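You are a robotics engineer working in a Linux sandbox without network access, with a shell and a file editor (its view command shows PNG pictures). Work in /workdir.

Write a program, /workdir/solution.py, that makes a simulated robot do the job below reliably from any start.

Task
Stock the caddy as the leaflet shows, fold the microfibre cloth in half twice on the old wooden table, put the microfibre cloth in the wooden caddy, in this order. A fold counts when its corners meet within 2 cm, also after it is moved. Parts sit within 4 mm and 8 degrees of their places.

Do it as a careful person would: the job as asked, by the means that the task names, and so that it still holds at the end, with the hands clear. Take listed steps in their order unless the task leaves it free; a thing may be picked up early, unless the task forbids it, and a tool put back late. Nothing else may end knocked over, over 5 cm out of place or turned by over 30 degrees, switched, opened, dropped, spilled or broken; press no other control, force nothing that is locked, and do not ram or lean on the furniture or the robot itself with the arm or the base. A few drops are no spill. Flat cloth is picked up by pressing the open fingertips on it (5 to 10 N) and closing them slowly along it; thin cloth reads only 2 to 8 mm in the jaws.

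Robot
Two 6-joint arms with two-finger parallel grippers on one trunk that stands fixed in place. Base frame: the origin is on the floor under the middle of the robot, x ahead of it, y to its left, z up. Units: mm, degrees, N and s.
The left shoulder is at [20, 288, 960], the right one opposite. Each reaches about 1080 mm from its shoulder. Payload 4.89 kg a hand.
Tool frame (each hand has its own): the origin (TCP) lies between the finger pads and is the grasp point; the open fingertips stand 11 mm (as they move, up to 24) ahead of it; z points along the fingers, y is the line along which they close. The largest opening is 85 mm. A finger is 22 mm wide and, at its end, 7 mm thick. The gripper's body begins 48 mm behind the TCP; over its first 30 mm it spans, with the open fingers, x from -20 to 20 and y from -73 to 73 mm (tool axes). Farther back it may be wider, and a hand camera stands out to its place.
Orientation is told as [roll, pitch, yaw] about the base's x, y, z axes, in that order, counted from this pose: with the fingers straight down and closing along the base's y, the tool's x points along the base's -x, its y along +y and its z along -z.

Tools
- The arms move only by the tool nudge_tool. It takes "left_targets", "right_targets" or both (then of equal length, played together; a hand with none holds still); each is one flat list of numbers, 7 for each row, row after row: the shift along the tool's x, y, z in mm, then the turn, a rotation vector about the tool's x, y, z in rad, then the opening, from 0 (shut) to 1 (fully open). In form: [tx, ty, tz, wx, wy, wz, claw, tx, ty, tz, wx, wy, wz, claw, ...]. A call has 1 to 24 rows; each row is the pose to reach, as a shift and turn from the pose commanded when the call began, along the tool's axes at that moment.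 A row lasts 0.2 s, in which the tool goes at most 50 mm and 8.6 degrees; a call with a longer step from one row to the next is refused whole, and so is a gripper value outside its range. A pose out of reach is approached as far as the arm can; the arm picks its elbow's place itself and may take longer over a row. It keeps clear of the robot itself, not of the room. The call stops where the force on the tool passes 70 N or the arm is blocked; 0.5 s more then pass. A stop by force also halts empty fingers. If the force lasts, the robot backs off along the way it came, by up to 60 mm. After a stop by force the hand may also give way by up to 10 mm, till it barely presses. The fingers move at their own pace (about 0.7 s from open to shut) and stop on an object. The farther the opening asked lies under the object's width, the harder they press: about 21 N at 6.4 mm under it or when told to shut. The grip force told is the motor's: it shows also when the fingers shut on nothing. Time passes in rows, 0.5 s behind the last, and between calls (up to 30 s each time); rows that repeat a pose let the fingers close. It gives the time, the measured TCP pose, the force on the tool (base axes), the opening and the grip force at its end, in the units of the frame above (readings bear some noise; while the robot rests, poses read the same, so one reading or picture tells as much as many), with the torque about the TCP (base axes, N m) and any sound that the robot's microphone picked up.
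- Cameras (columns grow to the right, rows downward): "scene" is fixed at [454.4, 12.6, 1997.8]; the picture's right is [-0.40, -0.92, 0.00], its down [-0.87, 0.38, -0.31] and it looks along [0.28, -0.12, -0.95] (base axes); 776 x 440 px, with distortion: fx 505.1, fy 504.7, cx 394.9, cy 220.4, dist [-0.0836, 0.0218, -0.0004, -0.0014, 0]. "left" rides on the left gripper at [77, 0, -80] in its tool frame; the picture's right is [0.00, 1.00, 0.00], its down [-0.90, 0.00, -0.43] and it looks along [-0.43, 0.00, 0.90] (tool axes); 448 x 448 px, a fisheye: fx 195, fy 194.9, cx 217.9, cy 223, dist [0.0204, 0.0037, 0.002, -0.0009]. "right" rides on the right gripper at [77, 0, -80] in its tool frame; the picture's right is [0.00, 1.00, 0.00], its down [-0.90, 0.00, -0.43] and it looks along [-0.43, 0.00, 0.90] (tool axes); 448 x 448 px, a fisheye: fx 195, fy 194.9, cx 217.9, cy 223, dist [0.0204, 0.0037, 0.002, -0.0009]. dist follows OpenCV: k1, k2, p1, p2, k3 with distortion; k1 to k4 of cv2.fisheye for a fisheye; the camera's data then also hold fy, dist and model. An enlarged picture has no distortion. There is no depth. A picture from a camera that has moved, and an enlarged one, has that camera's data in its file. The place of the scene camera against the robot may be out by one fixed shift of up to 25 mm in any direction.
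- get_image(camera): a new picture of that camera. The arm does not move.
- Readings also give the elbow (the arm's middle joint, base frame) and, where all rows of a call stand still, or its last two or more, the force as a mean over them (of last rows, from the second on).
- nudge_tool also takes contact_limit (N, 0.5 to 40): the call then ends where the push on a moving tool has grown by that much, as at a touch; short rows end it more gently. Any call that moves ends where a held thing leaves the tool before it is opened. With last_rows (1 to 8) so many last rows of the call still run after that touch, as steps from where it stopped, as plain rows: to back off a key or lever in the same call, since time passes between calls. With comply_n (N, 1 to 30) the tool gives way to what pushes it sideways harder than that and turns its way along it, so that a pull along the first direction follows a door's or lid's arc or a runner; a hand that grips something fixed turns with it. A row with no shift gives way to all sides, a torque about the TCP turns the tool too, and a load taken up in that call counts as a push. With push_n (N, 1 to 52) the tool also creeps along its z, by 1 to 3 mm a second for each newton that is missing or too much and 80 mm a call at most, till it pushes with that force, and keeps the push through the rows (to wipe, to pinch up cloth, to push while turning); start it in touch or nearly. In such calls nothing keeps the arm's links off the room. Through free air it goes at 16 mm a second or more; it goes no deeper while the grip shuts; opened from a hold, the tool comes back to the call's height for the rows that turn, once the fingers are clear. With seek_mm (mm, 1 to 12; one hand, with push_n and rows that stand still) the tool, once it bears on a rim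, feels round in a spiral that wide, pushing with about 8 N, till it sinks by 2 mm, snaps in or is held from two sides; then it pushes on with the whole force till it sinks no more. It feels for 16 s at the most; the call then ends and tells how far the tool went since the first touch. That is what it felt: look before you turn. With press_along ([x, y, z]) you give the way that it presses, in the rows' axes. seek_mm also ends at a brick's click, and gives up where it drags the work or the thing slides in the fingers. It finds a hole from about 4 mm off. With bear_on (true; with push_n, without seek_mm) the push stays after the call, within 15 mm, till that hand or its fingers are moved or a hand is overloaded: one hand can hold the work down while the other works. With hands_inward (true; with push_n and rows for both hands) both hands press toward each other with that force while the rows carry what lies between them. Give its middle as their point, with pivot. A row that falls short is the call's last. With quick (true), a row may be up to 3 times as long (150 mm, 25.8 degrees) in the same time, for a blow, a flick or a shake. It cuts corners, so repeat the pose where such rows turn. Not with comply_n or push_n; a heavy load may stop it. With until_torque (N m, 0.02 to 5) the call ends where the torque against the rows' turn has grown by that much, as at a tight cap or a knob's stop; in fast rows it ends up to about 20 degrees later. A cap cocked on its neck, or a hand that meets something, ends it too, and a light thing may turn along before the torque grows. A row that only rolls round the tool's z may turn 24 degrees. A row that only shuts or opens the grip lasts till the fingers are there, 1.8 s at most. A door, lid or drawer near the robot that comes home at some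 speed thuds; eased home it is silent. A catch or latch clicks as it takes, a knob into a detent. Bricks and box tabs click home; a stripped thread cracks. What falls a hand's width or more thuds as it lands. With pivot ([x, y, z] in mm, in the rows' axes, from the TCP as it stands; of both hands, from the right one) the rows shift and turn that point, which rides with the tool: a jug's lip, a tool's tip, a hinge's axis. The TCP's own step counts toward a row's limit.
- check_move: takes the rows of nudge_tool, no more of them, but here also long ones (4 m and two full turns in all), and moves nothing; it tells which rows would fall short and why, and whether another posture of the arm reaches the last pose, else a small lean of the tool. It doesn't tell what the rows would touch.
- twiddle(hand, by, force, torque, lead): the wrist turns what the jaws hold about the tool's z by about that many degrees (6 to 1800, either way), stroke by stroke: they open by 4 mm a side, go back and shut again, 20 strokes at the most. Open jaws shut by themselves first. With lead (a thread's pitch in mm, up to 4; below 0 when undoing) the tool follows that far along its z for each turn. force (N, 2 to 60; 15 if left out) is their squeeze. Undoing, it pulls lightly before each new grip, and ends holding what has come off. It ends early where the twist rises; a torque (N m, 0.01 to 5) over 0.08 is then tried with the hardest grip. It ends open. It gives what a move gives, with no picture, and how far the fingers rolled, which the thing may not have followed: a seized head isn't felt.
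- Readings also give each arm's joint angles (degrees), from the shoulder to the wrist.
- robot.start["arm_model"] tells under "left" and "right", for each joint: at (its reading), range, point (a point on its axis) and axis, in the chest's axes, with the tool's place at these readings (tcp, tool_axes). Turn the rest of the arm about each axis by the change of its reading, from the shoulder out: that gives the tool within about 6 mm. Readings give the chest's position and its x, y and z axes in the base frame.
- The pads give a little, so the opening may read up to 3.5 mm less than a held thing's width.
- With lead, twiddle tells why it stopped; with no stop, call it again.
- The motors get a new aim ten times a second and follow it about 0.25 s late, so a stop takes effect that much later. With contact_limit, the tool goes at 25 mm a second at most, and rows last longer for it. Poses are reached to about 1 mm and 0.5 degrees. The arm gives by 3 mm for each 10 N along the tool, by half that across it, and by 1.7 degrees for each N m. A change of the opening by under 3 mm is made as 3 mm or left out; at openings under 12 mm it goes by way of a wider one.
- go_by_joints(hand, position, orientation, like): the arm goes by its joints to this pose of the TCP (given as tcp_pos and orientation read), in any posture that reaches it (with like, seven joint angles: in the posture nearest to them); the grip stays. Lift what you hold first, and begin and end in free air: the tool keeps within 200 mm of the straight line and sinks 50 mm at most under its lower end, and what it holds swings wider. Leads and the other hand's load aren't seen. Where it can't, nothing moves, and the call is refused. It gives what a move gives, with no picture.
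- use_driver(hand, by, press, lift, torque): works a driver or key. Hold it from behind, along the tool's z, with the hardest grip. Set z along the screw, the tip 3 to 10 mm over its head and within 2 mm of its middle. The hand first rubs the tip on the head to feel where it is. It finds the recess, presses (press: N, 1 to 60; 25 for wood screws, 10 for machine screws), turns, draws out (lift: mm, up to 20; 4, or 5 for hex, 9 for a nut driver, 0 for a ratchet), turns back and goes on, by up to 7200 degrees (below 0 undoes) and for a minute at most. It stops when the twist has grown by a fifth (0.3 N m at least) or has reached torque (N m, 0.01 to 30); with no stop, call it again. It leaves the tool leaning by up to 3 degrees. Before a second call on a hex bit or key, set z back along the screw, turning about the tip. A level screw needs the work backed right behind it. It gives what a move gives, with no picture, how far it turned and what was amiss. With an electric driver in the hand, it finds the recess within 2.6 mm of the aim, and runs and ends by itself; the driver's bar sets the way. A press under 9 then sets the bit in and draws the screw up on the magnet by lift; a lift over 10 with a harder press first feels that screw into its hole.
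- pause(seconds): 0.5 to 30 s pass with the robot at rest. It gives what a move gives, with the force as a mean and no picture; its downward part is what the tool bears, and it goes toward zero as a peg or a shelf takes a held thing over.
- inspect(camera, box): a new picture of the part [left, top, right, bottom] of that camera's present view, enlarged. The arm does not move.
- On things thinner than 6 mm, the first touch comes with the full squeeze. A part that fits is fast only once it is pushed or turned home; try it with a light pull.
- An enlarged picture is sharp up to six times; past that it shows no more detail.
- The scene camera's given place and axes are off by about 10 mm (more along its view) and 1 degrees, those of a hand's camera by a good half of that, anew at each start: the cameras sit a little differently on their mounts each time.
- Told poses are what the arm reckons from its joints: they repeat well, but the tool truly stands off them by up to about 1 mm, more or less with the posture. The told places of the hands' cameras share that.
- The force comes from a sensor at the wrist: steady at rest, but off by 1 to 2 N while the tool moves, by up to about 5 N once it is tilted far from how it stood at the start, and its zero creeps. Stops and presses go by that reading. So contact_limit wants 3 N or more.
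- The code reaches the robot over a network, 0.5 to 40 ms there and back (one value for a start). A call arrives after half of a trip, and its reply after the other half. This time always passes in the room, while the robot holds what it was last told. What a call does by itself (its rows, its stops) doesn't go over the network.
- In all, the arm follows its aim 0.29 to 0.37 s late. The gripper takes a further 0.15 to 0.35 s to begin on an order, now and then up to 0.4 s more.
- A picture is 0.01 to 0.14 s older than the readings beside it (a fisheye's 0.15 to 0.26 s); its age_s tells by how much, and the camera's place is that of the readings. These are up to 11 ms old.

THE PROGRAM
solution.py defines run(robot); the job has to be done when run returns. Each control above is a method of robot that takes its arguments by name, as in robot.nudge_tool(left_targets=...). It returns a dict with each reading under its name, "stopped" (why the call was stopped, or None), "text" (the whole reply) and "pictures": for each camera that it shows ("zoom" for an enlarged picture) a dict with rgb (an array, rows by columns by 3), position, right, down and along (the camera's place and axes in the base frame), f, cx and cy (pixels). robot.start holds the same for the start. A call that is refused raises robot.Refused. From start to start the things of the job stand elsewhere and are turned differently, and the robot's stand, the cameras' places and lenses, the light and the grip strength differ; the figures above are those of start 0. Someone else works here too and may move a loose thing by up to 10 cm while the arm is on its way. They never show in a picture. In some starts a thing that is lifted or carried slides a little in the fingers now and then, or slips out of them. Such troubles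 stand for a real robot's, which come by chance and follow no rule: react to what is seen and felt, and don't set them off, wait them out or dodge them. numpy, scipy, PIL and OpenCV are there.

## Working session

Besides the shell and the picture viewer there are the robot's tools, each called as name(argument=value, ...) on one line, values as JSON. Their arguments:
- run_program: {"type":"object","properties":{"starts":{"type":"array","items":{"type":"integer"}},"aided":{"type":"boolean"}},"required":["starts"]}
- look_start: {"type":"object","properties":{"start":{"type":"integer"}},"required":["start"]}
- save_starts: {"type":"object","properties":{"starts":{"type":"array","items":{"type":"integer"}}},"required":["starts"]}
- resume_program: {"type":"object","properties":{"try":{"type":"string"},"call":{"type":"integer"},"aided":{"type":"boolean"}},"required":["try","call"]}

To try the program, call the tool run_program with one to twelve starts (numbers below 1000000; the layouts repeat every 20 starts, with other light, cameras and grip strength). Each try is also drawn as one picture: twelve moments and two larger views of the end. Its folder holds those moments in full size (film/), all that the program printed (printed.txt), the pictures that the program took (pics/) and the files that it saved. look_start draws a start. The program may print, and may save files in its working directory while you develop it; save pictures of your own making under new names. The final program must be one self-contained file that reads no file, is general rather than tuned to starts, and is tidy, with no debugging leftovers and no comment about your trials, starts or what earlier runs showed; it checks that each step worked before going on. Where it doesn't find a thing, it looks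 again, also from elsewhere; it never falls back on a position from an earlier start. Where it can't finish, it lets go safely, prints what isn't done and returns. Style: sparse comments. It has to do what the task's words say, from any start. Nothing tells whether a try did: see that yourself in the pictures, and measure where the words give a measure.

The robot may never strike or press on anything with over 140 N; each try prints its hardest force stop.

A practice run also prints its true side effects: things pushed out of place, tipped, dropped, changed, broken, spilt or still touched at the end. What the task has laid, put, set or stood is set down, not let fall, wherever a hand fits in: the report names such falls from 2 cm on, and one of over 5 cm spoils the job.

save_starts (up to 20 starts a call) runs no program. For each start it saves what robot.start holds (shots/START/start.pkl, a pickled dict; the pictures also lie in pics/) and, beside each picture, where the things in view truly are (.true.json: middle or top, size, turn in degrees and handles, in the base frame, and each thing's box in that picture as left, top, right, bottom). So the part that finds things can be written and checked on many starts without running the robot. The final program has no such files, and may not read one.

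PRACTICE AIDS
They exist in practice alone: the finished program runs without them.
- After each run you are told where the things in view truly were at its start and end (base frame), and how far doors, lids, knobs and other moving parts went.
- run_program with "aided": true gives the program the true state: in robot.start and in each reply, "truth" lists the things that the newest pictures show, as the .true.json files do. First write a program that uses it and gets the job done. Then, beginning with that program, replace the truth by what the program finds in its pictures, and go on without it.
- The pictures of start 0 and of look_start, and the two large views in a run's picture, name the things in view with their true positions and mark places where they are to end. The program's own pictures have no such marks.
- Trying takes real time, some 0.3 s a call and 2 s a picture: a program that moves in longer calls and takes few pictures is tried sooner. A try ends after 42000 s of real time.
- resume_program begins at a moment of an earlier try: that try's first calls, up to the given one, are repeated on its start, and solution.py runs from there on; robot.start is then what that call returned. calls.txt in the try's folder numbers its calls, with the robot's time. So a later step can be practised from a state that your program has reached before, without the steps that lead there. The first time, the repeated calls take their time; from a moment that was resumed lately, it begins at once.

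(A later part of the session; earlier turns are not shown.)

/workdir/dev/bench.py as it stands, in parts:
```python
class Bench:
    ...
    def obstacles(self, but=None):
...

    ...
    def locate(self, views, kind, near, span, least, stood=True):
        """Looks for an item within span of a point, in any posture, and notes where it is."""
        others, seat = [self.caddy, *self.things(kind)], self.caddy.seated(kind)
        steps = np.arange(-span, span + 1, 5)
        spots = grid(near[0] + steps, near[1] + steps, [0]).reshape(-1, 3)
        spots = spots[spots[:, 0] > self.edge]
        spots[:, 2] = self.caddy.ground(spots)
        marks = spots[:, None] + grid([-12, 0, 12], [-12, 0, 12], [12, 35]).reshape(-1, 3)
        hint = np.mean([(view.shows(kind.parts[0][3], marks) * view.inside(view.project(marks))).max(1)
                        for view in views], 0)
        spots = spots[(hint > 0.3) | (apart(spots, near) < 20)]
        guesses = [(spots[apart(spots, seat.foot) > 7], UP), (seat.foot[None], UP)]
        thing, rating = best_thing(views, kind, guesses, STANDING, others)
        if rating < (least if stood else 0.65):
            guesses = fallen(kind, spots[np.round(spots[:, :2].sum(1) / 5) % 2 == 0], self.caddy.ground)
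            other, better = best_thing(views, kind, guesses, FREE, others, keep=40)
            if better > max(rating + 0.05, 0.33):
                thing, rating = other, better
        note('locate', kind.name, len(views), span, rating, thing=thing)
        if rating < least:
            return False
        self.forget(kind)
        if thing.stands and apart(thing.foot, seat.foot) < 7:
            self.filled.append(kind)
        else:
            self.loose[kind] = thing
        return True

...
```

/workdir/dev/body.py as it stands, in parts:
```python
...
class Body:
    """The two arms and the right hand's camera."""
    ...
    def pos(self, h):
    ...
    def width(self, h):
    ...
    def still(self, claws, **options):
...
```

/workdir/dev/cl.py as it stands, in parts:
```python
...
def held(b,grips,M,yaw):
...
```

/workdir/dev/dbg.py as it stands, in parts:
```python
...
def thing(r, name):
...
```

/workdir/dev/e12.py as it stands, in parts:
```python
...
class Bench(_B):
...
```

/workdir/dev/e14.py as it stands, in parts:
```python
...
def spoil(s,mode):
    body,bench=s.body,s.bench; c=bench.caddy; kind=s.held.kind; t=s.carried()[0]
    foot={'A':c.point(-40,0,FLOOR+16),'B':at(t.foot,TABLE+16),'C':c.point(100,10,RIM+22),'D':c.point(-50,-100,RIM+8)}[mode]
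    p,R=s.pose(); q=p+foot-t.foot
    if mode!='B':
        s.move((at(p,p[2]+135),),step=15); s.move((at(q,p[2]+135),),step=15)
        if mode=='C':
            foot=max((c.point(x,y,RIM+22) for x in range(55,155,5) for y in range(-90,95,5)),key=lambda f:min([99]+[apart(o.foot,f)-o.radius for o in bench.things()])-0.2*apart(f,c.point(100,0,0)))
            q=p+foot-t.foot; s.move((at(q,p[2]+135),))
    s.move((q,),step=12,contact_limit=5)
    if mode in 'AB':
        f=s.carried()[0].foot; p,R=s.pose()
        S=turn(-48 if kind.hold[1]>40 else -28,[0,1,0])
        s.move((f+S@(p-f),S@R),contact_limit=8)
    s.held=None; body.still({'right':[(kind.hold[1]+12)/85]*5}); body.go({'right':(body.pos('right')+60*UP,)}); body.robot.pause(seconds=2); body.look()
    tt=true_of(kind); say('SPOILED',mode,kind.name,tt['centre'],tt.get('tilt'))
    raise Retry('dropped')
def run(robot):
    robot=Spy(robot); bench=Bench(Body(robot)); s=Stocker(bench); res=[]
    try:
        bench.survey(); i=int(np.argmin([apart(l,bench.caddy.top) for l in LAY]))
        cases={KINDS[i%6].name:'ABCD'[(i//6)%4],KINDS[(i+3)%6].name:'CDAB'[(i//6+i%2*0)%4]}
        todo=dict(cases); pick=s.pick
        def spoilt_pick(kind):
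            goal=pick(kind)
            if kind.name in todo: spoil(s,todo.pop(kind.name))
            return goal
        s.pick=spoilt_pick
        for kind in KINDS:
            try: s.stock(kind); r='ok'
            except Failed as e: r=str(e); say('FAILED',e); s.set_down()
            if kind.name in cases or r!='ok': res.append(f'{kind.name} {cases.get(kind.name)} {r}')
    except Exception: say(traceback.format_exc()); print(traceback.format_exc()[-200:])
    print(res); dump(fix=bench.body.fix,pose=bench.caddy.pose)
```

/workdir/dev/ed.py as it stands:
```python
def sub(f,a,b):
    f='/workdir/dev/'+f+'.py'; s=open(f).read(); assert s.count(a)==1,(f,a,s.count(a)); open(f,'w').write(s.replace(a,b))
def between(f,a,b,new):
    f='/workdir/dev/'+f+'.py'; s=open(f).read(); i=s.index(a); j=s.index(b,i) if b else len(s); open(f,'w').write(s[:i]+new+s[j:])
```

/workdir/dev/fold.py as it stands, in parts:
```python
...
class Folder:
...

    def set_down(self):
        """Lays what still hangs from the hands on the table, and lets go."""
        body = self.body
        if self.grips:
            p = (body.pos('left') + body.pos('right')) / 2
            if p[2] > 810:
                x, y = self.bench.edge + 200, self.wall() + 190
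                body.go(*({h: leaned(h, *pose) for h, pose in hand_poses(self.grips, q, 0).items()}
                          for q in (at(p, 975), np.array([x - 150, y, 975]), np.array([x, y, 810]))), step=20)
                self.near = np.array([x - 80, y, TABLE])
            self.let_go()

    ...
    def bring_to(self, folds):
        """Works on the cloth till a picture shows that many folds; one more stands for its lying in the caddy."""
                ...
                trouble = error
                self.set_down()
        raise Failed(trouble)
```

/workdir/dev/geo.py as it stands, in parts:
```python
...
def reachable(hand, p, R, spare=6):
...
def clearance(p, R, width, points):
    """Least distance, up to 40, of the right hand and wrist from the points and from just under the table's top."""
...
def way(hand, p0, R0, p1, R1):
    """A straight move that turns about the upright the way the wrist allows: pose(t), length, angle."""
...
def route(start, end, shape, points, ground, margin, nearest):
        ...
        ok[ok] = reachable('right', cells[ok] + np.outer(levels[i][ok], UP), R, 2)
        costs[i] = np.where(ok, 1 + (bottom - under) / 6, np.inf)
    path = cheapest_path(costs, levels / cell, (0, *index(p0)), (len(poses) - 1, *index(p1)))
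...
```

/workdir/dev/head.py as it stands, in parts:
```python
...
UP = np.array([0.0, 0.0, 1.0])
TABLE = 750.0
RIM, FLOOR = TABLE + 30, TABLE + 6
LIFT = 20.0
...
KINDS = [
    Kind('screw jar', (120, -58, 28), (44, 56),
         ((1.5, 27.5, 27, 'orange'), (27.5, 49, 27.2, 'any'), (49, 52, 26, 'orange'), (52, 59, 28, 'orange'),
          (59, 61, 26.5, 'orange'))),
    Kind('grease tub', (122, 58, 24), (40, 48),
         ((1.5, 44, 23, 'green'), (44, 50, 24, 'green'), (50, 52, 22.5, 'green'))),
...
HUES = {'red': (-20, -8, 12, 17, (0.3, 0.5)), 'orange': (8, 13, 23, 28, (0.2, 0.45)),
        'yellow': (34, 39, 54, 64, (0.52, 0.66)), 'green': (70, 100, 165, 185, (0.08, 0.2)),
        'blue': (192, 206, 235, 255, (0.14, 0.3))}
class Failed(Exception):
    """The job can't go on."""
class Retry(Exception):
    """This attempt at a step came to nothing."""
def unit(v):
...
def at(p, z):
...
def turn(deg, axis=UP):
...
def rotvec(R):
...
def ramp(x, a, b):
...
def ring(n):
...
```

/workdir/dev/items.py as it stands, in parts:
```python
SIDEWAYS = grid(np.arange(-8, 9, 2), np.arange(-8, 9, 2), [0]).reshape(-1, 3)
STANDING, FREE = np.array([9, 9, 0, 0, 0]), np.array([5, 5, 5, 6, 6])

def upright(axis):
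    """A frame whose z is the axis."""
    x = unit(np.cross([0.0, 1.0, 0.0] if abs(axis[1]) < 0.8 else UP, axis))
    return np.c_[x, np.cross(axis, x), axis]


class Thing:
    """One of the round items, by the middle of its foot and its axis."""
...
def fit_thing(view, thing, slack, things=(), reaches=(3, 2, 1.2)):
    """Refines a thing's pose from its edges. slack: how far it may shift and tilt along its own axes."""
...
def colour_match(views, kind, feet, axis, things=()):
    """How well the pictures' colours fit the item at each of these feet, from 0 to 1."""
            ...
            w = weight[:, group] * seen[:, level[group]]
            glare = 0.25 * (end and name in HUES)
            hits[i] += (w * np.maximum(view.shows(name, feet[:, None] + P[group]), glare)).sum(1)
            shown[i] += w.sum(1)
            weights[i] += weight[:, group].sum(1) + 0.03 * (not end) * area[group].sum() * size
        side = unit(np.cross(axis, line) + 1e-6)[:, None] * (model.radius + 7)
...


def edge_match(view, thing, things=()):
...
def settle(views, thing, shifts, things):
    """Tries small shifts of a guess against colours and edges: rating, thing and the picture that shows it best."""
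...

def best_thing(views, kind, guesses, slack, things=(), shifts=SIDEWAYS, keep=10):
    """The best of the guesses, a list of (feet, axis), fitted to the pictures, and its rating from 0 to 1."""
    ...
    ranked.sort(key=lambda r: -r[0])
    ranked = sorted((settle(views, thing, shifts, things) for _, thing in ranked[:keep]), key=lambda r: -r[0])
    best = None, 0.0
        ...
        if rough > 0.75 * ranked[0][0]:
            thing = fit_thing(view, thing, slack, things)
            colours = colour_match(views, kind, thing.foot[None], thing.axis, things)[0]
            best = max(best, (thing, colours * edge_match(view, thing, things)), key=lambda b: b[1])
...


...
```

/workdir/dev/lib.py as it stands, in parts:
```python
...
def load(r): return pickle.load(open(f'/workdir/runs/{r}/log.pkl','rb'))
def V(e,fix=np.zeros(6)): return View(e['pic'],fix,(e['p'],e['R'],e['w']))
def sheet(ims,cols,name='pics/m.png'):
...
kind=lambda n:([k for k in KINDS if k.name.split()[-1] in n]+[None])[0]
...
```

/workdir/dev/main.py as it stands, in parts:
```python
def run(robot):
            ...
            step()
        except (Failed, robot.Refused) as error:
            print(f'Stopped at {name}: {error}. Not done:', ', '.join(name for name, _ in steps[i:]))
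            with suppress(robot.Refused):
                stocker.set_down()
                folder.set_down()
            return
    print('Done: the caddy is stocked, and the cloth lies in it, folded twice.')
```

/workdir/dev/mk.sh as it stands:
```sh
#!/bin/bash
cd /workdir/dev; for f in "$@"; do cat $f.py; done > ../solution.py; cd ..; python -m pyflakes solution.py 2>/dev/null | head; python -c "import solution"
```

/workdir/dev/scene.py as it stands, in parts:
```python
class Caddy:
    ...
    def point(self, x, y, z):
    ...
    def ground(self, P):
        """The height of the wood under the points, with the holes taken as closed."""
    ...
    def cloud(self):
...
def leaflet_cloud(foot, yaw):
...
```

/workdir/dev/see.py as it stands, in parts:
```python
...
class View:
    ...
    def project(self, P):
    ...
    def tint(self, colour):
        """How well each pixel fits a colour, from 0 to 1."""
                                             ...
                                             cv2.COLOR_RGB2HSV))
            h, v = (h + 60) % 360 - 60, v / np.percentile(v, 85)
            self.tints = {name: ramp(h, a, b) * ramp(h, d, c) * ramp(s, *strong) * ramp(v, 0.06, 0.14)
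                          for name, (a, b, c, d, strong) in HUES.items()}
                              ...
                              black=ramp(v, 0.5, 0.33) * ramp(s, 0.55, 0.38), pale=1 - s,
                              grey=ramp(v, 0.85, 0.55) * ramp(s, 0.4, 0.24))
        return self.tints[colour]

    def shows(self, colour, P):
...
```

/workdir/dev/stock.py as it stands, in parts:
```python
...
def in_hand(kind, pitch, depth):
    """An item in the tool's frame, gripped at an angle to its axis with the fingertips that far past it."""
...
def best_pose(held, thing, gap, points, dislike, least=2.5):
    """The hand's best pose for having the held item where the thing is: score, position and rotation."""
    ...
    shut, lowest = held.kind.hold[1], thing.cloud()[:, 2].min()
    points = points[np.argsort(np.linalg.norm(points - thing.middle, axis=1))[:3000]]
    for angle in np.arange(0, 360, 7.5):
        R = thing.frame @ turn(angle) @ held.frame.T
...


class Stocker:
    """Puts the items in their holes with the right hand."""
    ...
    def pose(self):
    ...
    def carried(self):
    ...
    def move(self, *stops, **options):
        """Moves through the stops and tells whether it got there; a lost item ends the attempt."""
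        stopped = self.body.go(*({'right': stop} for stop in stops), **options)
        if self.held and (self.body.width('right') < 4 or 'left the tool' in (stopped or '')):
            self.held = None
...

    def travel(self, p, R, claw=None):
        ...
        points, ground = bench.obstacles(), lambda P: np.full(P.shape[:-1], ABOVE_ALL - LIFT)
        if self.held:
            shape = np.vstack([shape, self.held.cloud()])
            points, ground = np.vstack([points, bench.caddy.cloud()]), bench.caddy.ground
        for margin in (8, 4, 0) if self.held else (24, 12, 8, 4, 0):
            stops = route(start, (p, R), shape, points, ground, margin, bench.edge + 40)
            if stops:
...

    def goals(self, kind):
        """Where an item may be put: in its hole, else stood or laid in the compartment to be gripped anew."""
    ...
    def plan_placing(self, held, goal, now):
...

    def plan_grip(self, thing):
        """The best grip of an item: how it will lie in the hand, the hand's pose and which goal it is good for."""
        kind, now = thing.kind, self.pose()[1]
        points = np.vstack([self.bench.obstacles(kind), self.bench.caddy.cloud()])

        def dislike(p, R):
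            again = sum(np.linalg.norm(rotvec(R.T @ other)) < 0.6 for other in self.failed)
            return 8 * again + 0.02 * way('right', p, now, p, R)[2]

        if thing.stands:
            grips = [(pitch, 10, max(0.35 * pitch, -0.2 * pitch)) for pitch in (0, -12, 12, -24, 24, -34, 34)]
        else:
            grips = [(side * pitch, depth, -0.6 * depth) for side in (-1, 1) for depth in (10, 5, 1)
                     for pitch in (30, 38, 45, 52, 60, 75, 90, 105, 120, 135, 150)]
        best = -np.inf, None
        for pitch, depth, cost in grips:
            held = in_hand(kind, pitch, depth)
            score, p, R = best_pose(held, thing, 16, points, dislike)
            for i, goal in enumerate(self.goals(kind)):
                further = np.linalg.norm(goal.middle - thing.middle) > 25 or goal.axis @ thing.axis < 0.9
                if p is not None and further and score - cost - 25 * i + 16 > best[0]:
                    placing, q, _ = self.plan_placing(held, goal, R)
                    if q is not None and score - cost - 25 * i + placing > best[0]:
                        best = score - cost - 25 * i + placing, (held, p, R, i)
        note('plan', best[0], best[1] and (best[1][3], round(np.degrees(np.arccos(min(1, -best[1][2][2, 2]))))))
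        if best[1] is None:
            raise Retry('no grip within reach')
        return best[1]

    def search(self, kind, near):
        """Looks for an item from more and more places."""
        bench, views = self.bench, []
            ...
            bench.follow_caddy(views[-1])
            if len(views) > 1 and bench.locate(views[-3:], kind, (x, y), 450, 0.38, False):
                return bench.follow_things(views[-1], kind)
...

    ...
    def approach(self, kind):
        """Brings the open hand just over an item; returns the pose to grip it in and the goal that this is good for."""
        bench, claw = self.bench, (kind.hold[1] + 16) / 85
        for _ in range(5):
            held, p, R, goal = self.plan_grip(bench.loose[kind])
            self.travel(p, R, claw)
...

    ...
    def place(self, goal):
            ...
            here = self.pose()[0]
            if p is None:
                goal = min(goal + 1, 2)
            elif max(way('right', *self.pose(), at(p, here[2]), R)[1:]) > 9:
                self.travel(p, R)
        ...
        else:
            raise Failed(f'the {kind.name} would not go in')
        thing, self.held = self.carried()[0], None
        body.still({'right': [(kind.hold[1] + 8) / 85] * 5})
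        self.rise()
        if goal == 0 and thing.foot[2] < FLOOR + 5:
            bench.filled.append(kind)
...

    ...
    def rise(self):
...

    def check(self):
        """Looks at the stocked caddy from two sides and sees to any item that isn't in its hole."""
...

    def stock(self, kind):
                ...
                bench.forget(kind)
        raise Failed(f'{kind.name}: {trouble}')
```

View /workdir/pics/m.png

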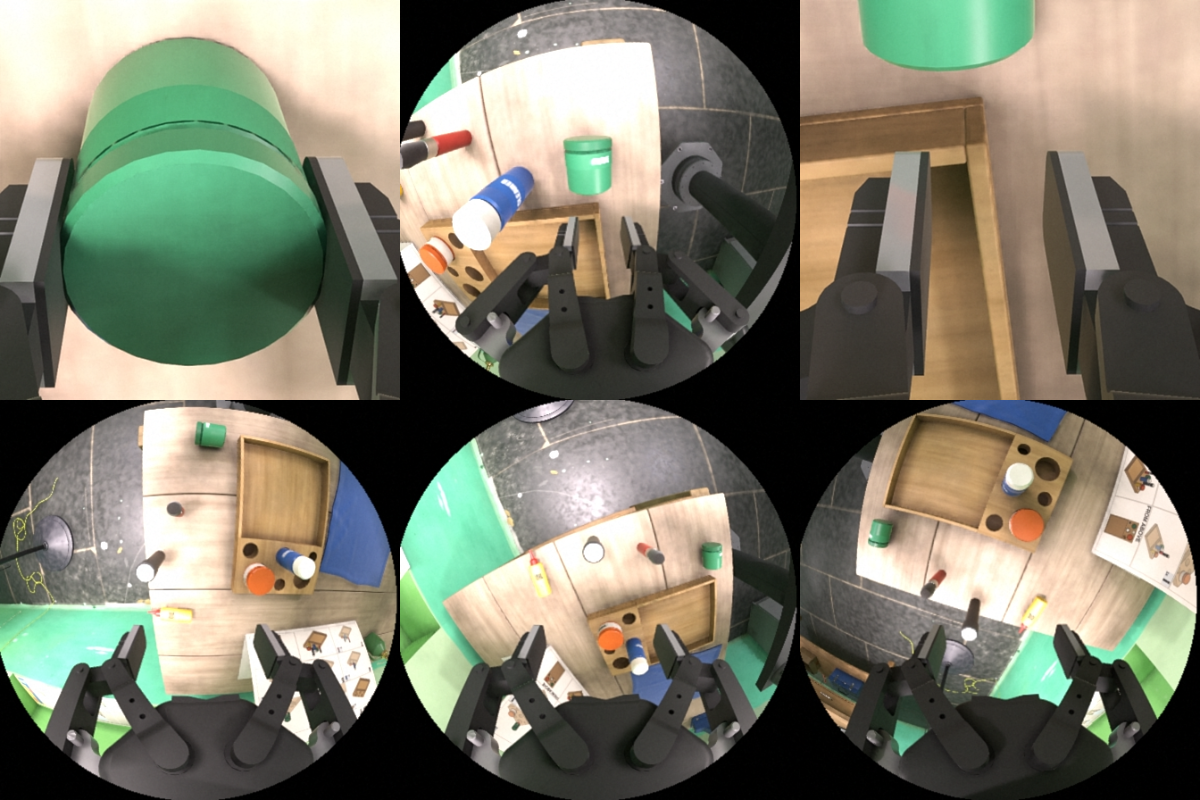

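```bash
cd /workdir && cat > /tmp/e.py <<'E'
exec(open('/workdir/dev/ed.py').read())
sub('geo',"1 + (bottom - under) / 6","1 + np.maximum(bottom - under, LIFT) / 6")
sub('stock',"    points = points[np.argsort(np.linalg.norm(points - thing.middle, axis=1))[:3000]]\n","")
sub('items',"x = unit(np.cross([0.0, 1.0, 0.0] if abs(axis[1]) < 0.8 else UP, axis))","x = unit(np.cross([0.0, 1.0, 0.0] if abs(axis[2]) > 0.8 else UP, axis))")
sub('items',"STANDING, FREE = np.array([9, 9, 0, 0, 0]), np.array([5, 5, 5, 6, 6])","STANDING, LYING, LEANING = np.array([[9, 9, 0, 0, 0], [5, 0, 5, 0, 6], [5, 3, 5, 6, 6]])")
sub('items',"def best_thing(views, kind, guesses, slack, things=(), shifts=SIDEWAYS, keep=10):","def best_thing(views, kind, guesses, things, keep=10):")
sub('items',"settle(views, thing, shifts, things) for _, thing in ranked[:keep]","settle(views, thing, SIDEWAYS, things) for _, thing in ranked[:keep]")
sub('items',"            thing = fit_thing(view, thing, slack, things)\n","            rise = abs(thing.axis[2])\n            thing = fit_thing(view, thing, STANDING if rise > 0.9 else LYING if rise < 0.1 else LEANING, things)\n")
sub('bench',"best_thing(views, kind, guesses, STANDING, others)","best_thing(views, kind, guesses, others)")
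sub('bench',"best_thing(views, kind, guesses, FREE, others, keep=40)","best_thing(views, kind, guesses, others, keep=40)")
sub('see',"            h, v = (h + 60) % 360 - 60, v / np.percentile(v, 85)\n","            glaring_yellow = ramp(v, 0.9, 0.97) * ramp(h, 48, 54) * ramp(h, 68, 62) * ramp(s, 0.18, 0.32)\n            h, v = (h + 60) % 360 - 60, v / np.percentile(v, 85)\n")
sub('see',"grey=ramp(v, 0.85, 0.55) * ramp(s, 0.4, 0.24))","grey=ramp(v, 0.85, 0.55) * ramp(s, 0.4, 0.24),\n                              yellow=np.maximum(self.tints['yellow'], glaring_yellow))")
sub('stock',"self.body.width('right') < 4 or","self.body.width('right') < 0.4 * self.held.kind.hold[1] or")
sub('stock','''            if p is None:
                goal = min(goal + 1, 2)
''','''            if p is None and goal == 2:
                raise Retry('there is no room for the hand')
            if p is None:
                goal += 1
''')
sub('stock',"raise Failed(f'the {kind.name} would not go in')","raise Retry('it would not go in')")
sub('stock','''                if self.held:
                    raise Failed(f'{kind.name}: {error}')
                self.body.still({'right': [(kind.hold[1] + 16) / 85] * 4})
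                self.rise()
''','''                self.set_down()
                self.body.still({'right': [(kind.hold[1] + 16) / 85] * 4})
                self.rise()
''')
sub('stock',"raise Failed(f'{kind.name}: {trouble}')","raise Failed(trouble)")
sub('main',"except (Failed, robot.Refused) as error:","except Exception as error:")
E
python /tmp/e.py
cat > dev/t_lie.py <<'E'
import os,glob; os.environ['PARTS']='head geo see items scene body bench stock'
exec(open('/workdir/dev/lib.py').read())
def note(*a,**k): pass
for s,name,ns in ((220,'oil bottle',(167,169)),(220,'oil bottle',(169,171,173)),(226,'oil bottle',None),(227,'grease tub',(53,55)),(220,'grease tub',(88,90)),(220,'grease tub',(94,)),(223,'oil bottle',(106,108)),(225,'brush',(142,144)),(231,'brush',(148,150)),(222,'cleaner can',(74,76))):
    L,T=load(f'024_start{s}'); k=kind(name)
    if ns is None: ns=[e['n'] for e in L if e['n']>114][:2]
    E=[e for e in L if e['n'] in ns] 
    if len(E)<len(ns): E=[e for e in L if e['n']>=ns[0]][:len(ns)]
    t=[t for e in E for t in e['truth'] if t['name'].endswith(name)][-1]
    b=Bench(None); b.caddy=Caddy(T['pose']); b.edge=439; t0=time.time()
    ok=b.locate([V(e,T['fix']) for e in E],k,np.array(t['centre']),450 if len(E)>1 else 15,0.38,False)
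    th=b.loose.get(k); print(s,name,t['centre'],t['tilt'],ok,th and (th.middle-t['centre'],th.axis),'%.1fs'%(time.time()-t0))
E
python dev/t_lie.py
```

```text
220 oil bottle [948.0, -421.0, 765.0] 90 False None 1.0s
220 oil bottle [948.0, -421.0, 765.0] 90 False None 1.3s
226 oil bottle [690.0, -349.0, 765.0] 90 False None 0.7s
227 grease tub [789.0, -350.0, 774.0] 89 True (array([0.53, 1.24, 0.  ]), array([-0.97,  0.23,  0.  ])) 2.6s
220 grease tub [573.0, -336.0, 774.0] 89 True (array([ 0.77, -0.09,  0.  ]), array([-0.09, -1.  ,  0.  ])) 1.3s
220 grease tub [573.0, -336.0, 774.0] 89 True (array([ 0.97, -0.48,  0.  ]), array([-0.09, -1.  ,  0.  ])) 0.4s
223 oil bottle [585.0, -125.0, 771.0] 90 True (array([-1.77,  0.06,  0.  ]), array([-0.98,  0.21,  0.  ])) 0.8s
225 brush [596.0, -215.0, 767.0] 90 True (array([-2.79,  2.13,  0.5 ]), array([-0.96, -0.27,  0.  ])) 0.9s
231 brush [704.0, -366.0, 761.0] 90 True (array([-1.19, -0.11,  0.5 ]), array([-0.98, -0.21,  0.  ])) 0.8s
222 cleaner can [545.0, -184.0, 775.0] 90 True (array([-0.3 , -0.96,  0.  ]), array([-0.97,  0.25,  0.  ])) 2.3s
```

```bash
cd /workdir && cat > /tmp/v.py <<'E'
import os; os.environ['PARTS']='head geo see items scene'
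exec(open('/workdir/dev/lib.py').read())
ims=[]; k=kind('oil bottle')
for s,n0 in ((220,167),(226,115)):
    L,T=load(f'024_start{s}')
    for e in [e for e in L if e['n']>=n0][:2]:
        t=[t for t in e['truth'] if t['name'].endswith('oil bottle')][-1]; v=V(e,T['fix']); c=np.array(t['centre'])
        u=v.project(c).astype(int); sl=np.s_[u[1]-35:u[1]+35,u[0]-35:u[0]+35]
        ims+=[cv2.resize(v.rgb[sl],(280,280),interpolation=0),cv2.resize((np.dstack([v.tint('red'),v.tint('yellow'),v.tint('orange')])[sl]*255).astype('u1'),(280,280),interpolation=0)]
        best=max((colour_match([v],k,(c-a*51)[None],a)[0],y) for y in range(0,360,5) for a in [turn(y)[:,0]])
        a=turn(best[1])[:,0]; th=Thing(k,c-a*51,a); print(best,edge_match(v,th),v.rgb[u[1],u[0]-4:u[0]+5:2].tolist())
sheet(ims,4)
E
python /tmp/v.py
```

```text
(np.float64(0.2705529036555814), 265) 0.48336925166227646 [[255, 255, 255], [255, 254, 251], [252, 239, 210], [246, 225, 176], [238, 219, 173]]
(np.float64(0.36143715163003154), 270) 0.5049508296128086 [[255, 255, 249], [255, 255, 255], [255, 255, 253], [255, 255, 234], [255, 255, 195]]
(np.float64(0.2859006128225701), 330) 0.49618234725190086 [[253, 253, 255], [255, 255, 255], [254, 254, 252], [254, 254, 245], [254, 255, 212]]
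(np.float64(0.2446410228187938), 320) 0.32086254586829 [[254, 255, 255], [255, 255, 255], [255, 254, 255], [255, 255, 255], [255, 254, 255]]
```

View /workdir/pics/m.png

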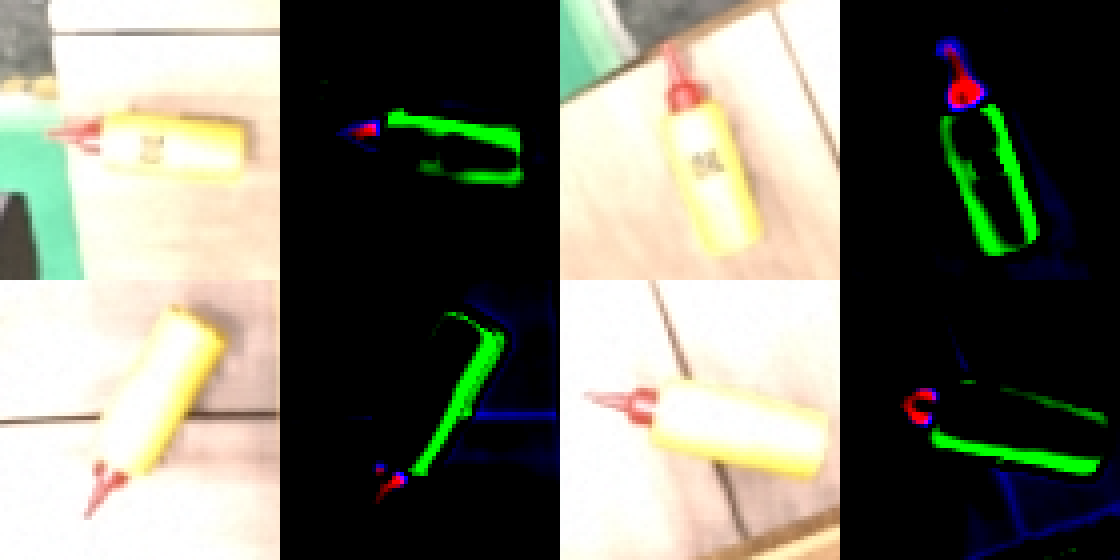

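```bash
cd /workdir && cat > /tmp/e.py <<'E'
exec(open('/workdir/dev/ed.py').read())
between('see',"            glaring_yellow =","        return self.tints[colour]",'''            h, burnt, v = (h + 60) % 360 - 60, ramp(v, 0.9, 0.97), v / np.percentile(v, 85)
            self.tints = {name: ramp(h, a, b) * ramp(h, d, c) * ramp(s, *strong) * ramp(v, 0.06, 0.14)
                          for name, (a, b, c, d, strong) in HUES.items()}
            light_yellow = burnt * ramp(h, 48, 54) * ramp(h, 68, 62) * ramp(s, 0.14, 0.28)
            self.tints.update(white=ramp(s, 0.36, 0.16) * ramp(v, 0.25, 0.55), any=np.ones_like(v),
                              black=ramp(v, 0.5, 0.33) * ramp(s, 0.55, 0.38), pale=1 - s,
                              grey=ramp(v, 0.85, 0.55) * ramp(s, 0.4, 0.24), burnt=burnt * ramp(s, 0.45, 0.3),
                              yellow=np.maximum(self.tints['yellow'], light_yellow))
''')
sub('items','''            glare = 0.25 * (end and name in HUES)
''','''            glare = 0.25 * (end and name in HUES)
            if name in HUES and abs(axis[2]) < 0.5:
                glare = np.maximum(glare, 0.65 * view.shows('burnt', feet[:, None] + P[group]))
''')
sub('bench',"            if better > max(rating + 0.05, 0.33):","            note('fallen', better)\n            if better > max(rating + 0.05, 0.3):")
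E
python /tmp/e.py; sed -i 's/^def note.*/def note(*a,**k):\n    if a[0]=="fallen": print(round(a[1],2),end=" ")/' dev/t_lie.py; python dev/t_lie.py
```

```text
0.37 220 oil bottle [948.0, -421.0, 765.0] 90 False None 1.1s
0.37 220 oil bottle [948.0, -421.0, 765.0] 90 False None 1.5s
0.46 226 oil bottle [690.0, -349.0, 765.0] 90 True (array([-0.03, -1.37,  0.  ]), array([ 0.85, -0.53,  0.  ])) 0.9s
0.83 227 grease tub [789.0, -350.0, 774.0] 89 True (array([0.53, 1.24, 0.  ]), array([-0.97,  0.23,  0.  ])) 3.3s
0.79 220 grease tub [573.0, -336.0, 774.0] 89 True (array([ 0.77, -0.09,  0.  ]), array([-0.09, -1.  ,  0.  ])) 1.6s
0.89 220 grease tub [573.0, -336.0, 774.0] 89 True (array([ 0.97, -0.48,  0.  ]), array([-0.09, -1.  ,  0.  ])) 0.4s
0.7 223 oil bottle [585.0, -125.0, 771.0] 90 True (array([-1.77,  0.06,  0.  ]), array([-0.98,  0.21,  0.  ])) 1.0s
0.51 225 brush [596.0, -215.0, 767.0] 90 True (array([-2.79,  2.13,  0.5 ]), array([-0.96, -0.27,  0.  ])) 0.9s
0.66 231 brush [704.0, -366.0, 761.0] 90 True (array([-1.19, -0.11,  0.5 ]), array([-0.98, -0.21,  0.  ])) 0.9s
0.87 222 cleaner can [545.0, -184.0, 775.0] 90 True (array([-0.3 , -0.96,  0.  ]), array([-0.97,  0.25,  0.  ])) 3.0s
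```

```bash
cd /workdir && cat > /tmp/e.py <<'E'
exec(open('/workdir/dev/ed.py').read())
between('stock',"    def plan_grip(self, thing):","    def search(",'''    def plan_grip(self, thing):
        """The best grip of an item: how it will lie in the hand, the hand's pose, its opening and the goal it suits."""
        kind, now = thing.kind, self.pose()[1]
        points = np.vstack([self.bench.obstacles(kind), self.bench.caddy.cloud()])

        def dislike(p, R):
            again = sum(np.linalg.norm(rotvec(R.T @ other)) < 0.6 for other in self.failed)
            return 8 * again + 0.02 * way('right', p, now, p, R)[2]

        if thing.stands:
            grips = [(pitch, 10, max(0.35 * pitch, -0.2 * pitch)) for pitch in (0, -12, 12, -24, 24, -34, 34)]
        else:
            grips = [(side * pitch, depth, -0.6 * depth) for side in (-1, 1) for depth in (10, 5, 1)
                     for pitch in (30, 38, 45, 52, 60, 75, 90, 105, 120, 135, 150)]
        best = -np.inf, None
        for gap, least in ((16, 2.5), (8, 0.5)):
            for pitch, depth, cost in grips:
                held = in_hand(kind, pitch, depth)
                score, p, R = best_pose(held, thing, gap, points, dislike, least)
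                for i, goal in enumerate(self.goals(kind)):
                    further = np.linalg.norm(goal.middle - thing.middle) > 25 or goal.axis @ thing.axis < 0.9
                    if p is not None and further and score - cost - 25 * i + 16 > best[0]:
                        placing, q, _ = self.plan_placing(held, goal, R)
                        if q is not None and score - cost - 25 * i + placing > best[0]:
                            best = score - cost - 25 * i + placing, (held, p, R, (kind.hold[1] + gap) / 85, i)
            note('plan', gap, best[0], best[1] and (best[1][4], round(np.degrees(np.arccos(min(1, -best[1][2][2, 2]))))))
            if best[1]:
                return best[1]
        raise Retry('no grip within reach')

''')
sub('stock',"        bench, claw = self.bench, (kind.hold[1] + 16) / 85\n","        bench = self.bench\n")
sub('stock',"held, p, R, goal = self.plan_grip(","held, p, R, claw, goal = self.plan_grip(")
sub('stock',"450, 0.38, False)","450, 0.34, False)")
sub('stock','''        body.still({'right': [(kind.hold[1] + 8) / 85] * 5})
        self.rise()
''','''        self.set_down()
''')
between('stock',"    def set_down(self):","    def check(",'''    def set_down(self):
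        """Lowers what the hand still holds till it bears on something, lets go and rises."""
        if self.held:
            self.held = None
            self.move((self.body.pos('right') - 200 * UP,), contact_limit=4)
        self.body.still({'right': [min(1, (self.body.width('right') + 10) / 85)] * 5})
        self.rise()

''')
sub('stock','''                self.body.still({'right': [(kind.hold[1] + 16) / 85] * 4})
                self.rise()
''','')
sub('main','''                stocker.set_down()
                folder.set_down()
''','''                folder.set_down()
                stocker.set_down()
''')
E
python /tmp/e.py; cat > dev/t_lie2.py <<'E'
import os,glob; os.environ['PARTS']='head geo see items scene body bench stock'
exec(open('/workdir/dev/lib.py').read())
def note(*a,**k): pass
class Rb: start=pickle.load(open('/workdir/shots/0/start.pkl','rb'))
rng=np.random.default_rng(int(sys.argv[1])); res={}
for n in range(int(sys.argv[2])):
    s=rng.integers(20); T=json=__import__('json').load(open(glob.glob(f'/workdir/shots/{s}/pics/*scene.true.json')[0]))
    T=T if isinstance(T,list) else T['things']
    cad=[t for t in T if 'caddy' in t['name'] and 'centre' in t][0]
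    b=Bench(Body(Rb)); b.caddy=Caddy([*cad['centre'][:2],cad['yaw']+90,780]); b.leaflet=leaflet_cloud(at(b.caddy.top,750)+[370,160,0],0)
    i=rng.integers(6); k=KINDS[i]; b.filled=KINDS[:i]
    for o in KINDS[i+1:]:
        t=[t for t in T if t['name'].endswith(o.name) and 'centre' in t]
        if t: b.loose[o]=Thing(o,at(t[0]['centre'],750))
    inside=rng.random()<.5
    while True:
        a=turn(rng.uniform(0,360))[:,0]; r=max(p[2] for p in k.parts)
        m=b.caddy.point(rng.uniform(-150,40),rng.uniform(-95,95),FLOOR+r) if inside else b.caddy.point(rng.uniform(-170,250),rng.uniform(-260,-110),TABLE+r)
        th=Thing(k,m-a*k.parts[-1][1]/2,a); P=th.cloud()
        if (b.caddy.ground(P)==(FLOOR if inside else TABLE)).all() and cdist(P,b.obstacles()).min()>4: break
    st=Stocker(b); t0=time.time()
    try: g=st.plan_grip(th); r=g[4]
    except Retry: r='none'
    res.setdefault((k.name,'in' if inside else 'out'),[]).append(r)
for k in sorted(res): print(k,*res[k])
E
time python dev/t_lie2.py 0 90
```

```text
('brush', 'in') 0 0 0 0 0 0 0
('brush', 'out') 0 2 0 none 2 0 2
('cleaner can', 'in') 0 0 0 0
('cleaner can', 'out') 2 0 0 0 0 0 0 0 0 none 0 2
('grease tub', 'in') 0 0 0 0 0 0
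('grease tub', 'out') 0 2 0 none 2 0 2
('oil bottle', 'in') 2 0 0 0 0 0
('oil bottle', 'out') 0 0 2 0 0 0 0 0 0 0 0 0 0
('screw jar', 'in') 0 0 0 0 0
('screw jar', 'out') 0 2 2 0 0
('torch', 'in') 0 2 0 none 2 0 2 0
('torch', 'out') 0 none 2 0 0 0 0 0 none 2
real	2m51.494s
user	2m51.235s
sys	0m0.068s
```

```bash
cd /workdir && cat > /tmp/e.py <<'E'
exec(open('/workdir/dev/ed.py').read())
sub('e14',"        S=turn(-48 if kind.hold[1]>40 else -28,[0,1,0])\n",'''        ang=56 if kind.hold[1]>40 else 28; pts=np.vstack([bench.obstacles(),c.cloud()]); it=s.carried()[0]
        def good(S,d):
            q=f+S@(p-f); lie=Thing(kind,at(f,f[2]+5),d)
            return min(clearance(q,S@R,kind.hold[1]+12,pts),cdist(lie.cloud(),bench.obstacles()).min(),25)-50*(not reachable('right',q,S@R))-10*abs((S@R)[2,1])+3*d[1]
        S=max(((turn(ang,np.cross(UP,d)),d) for d in ring(16)),key=lambda a:good(*a))[0]
''')
sub('e14',"cases={KINDS[i%6].name:'ABCD'[(i//6)%4],KINDS[(i+3)%6].name:'CDAB'[(i//6+i%2*0)%4]}","cases={KINDS[i%6].name:'A',KINDS[(i+3)%6].name:'B'}")
E
python /tmp/e.py; dev/mk.sh head geo see items scene body bench stock fold spy e14
```

```text
(no output)
```

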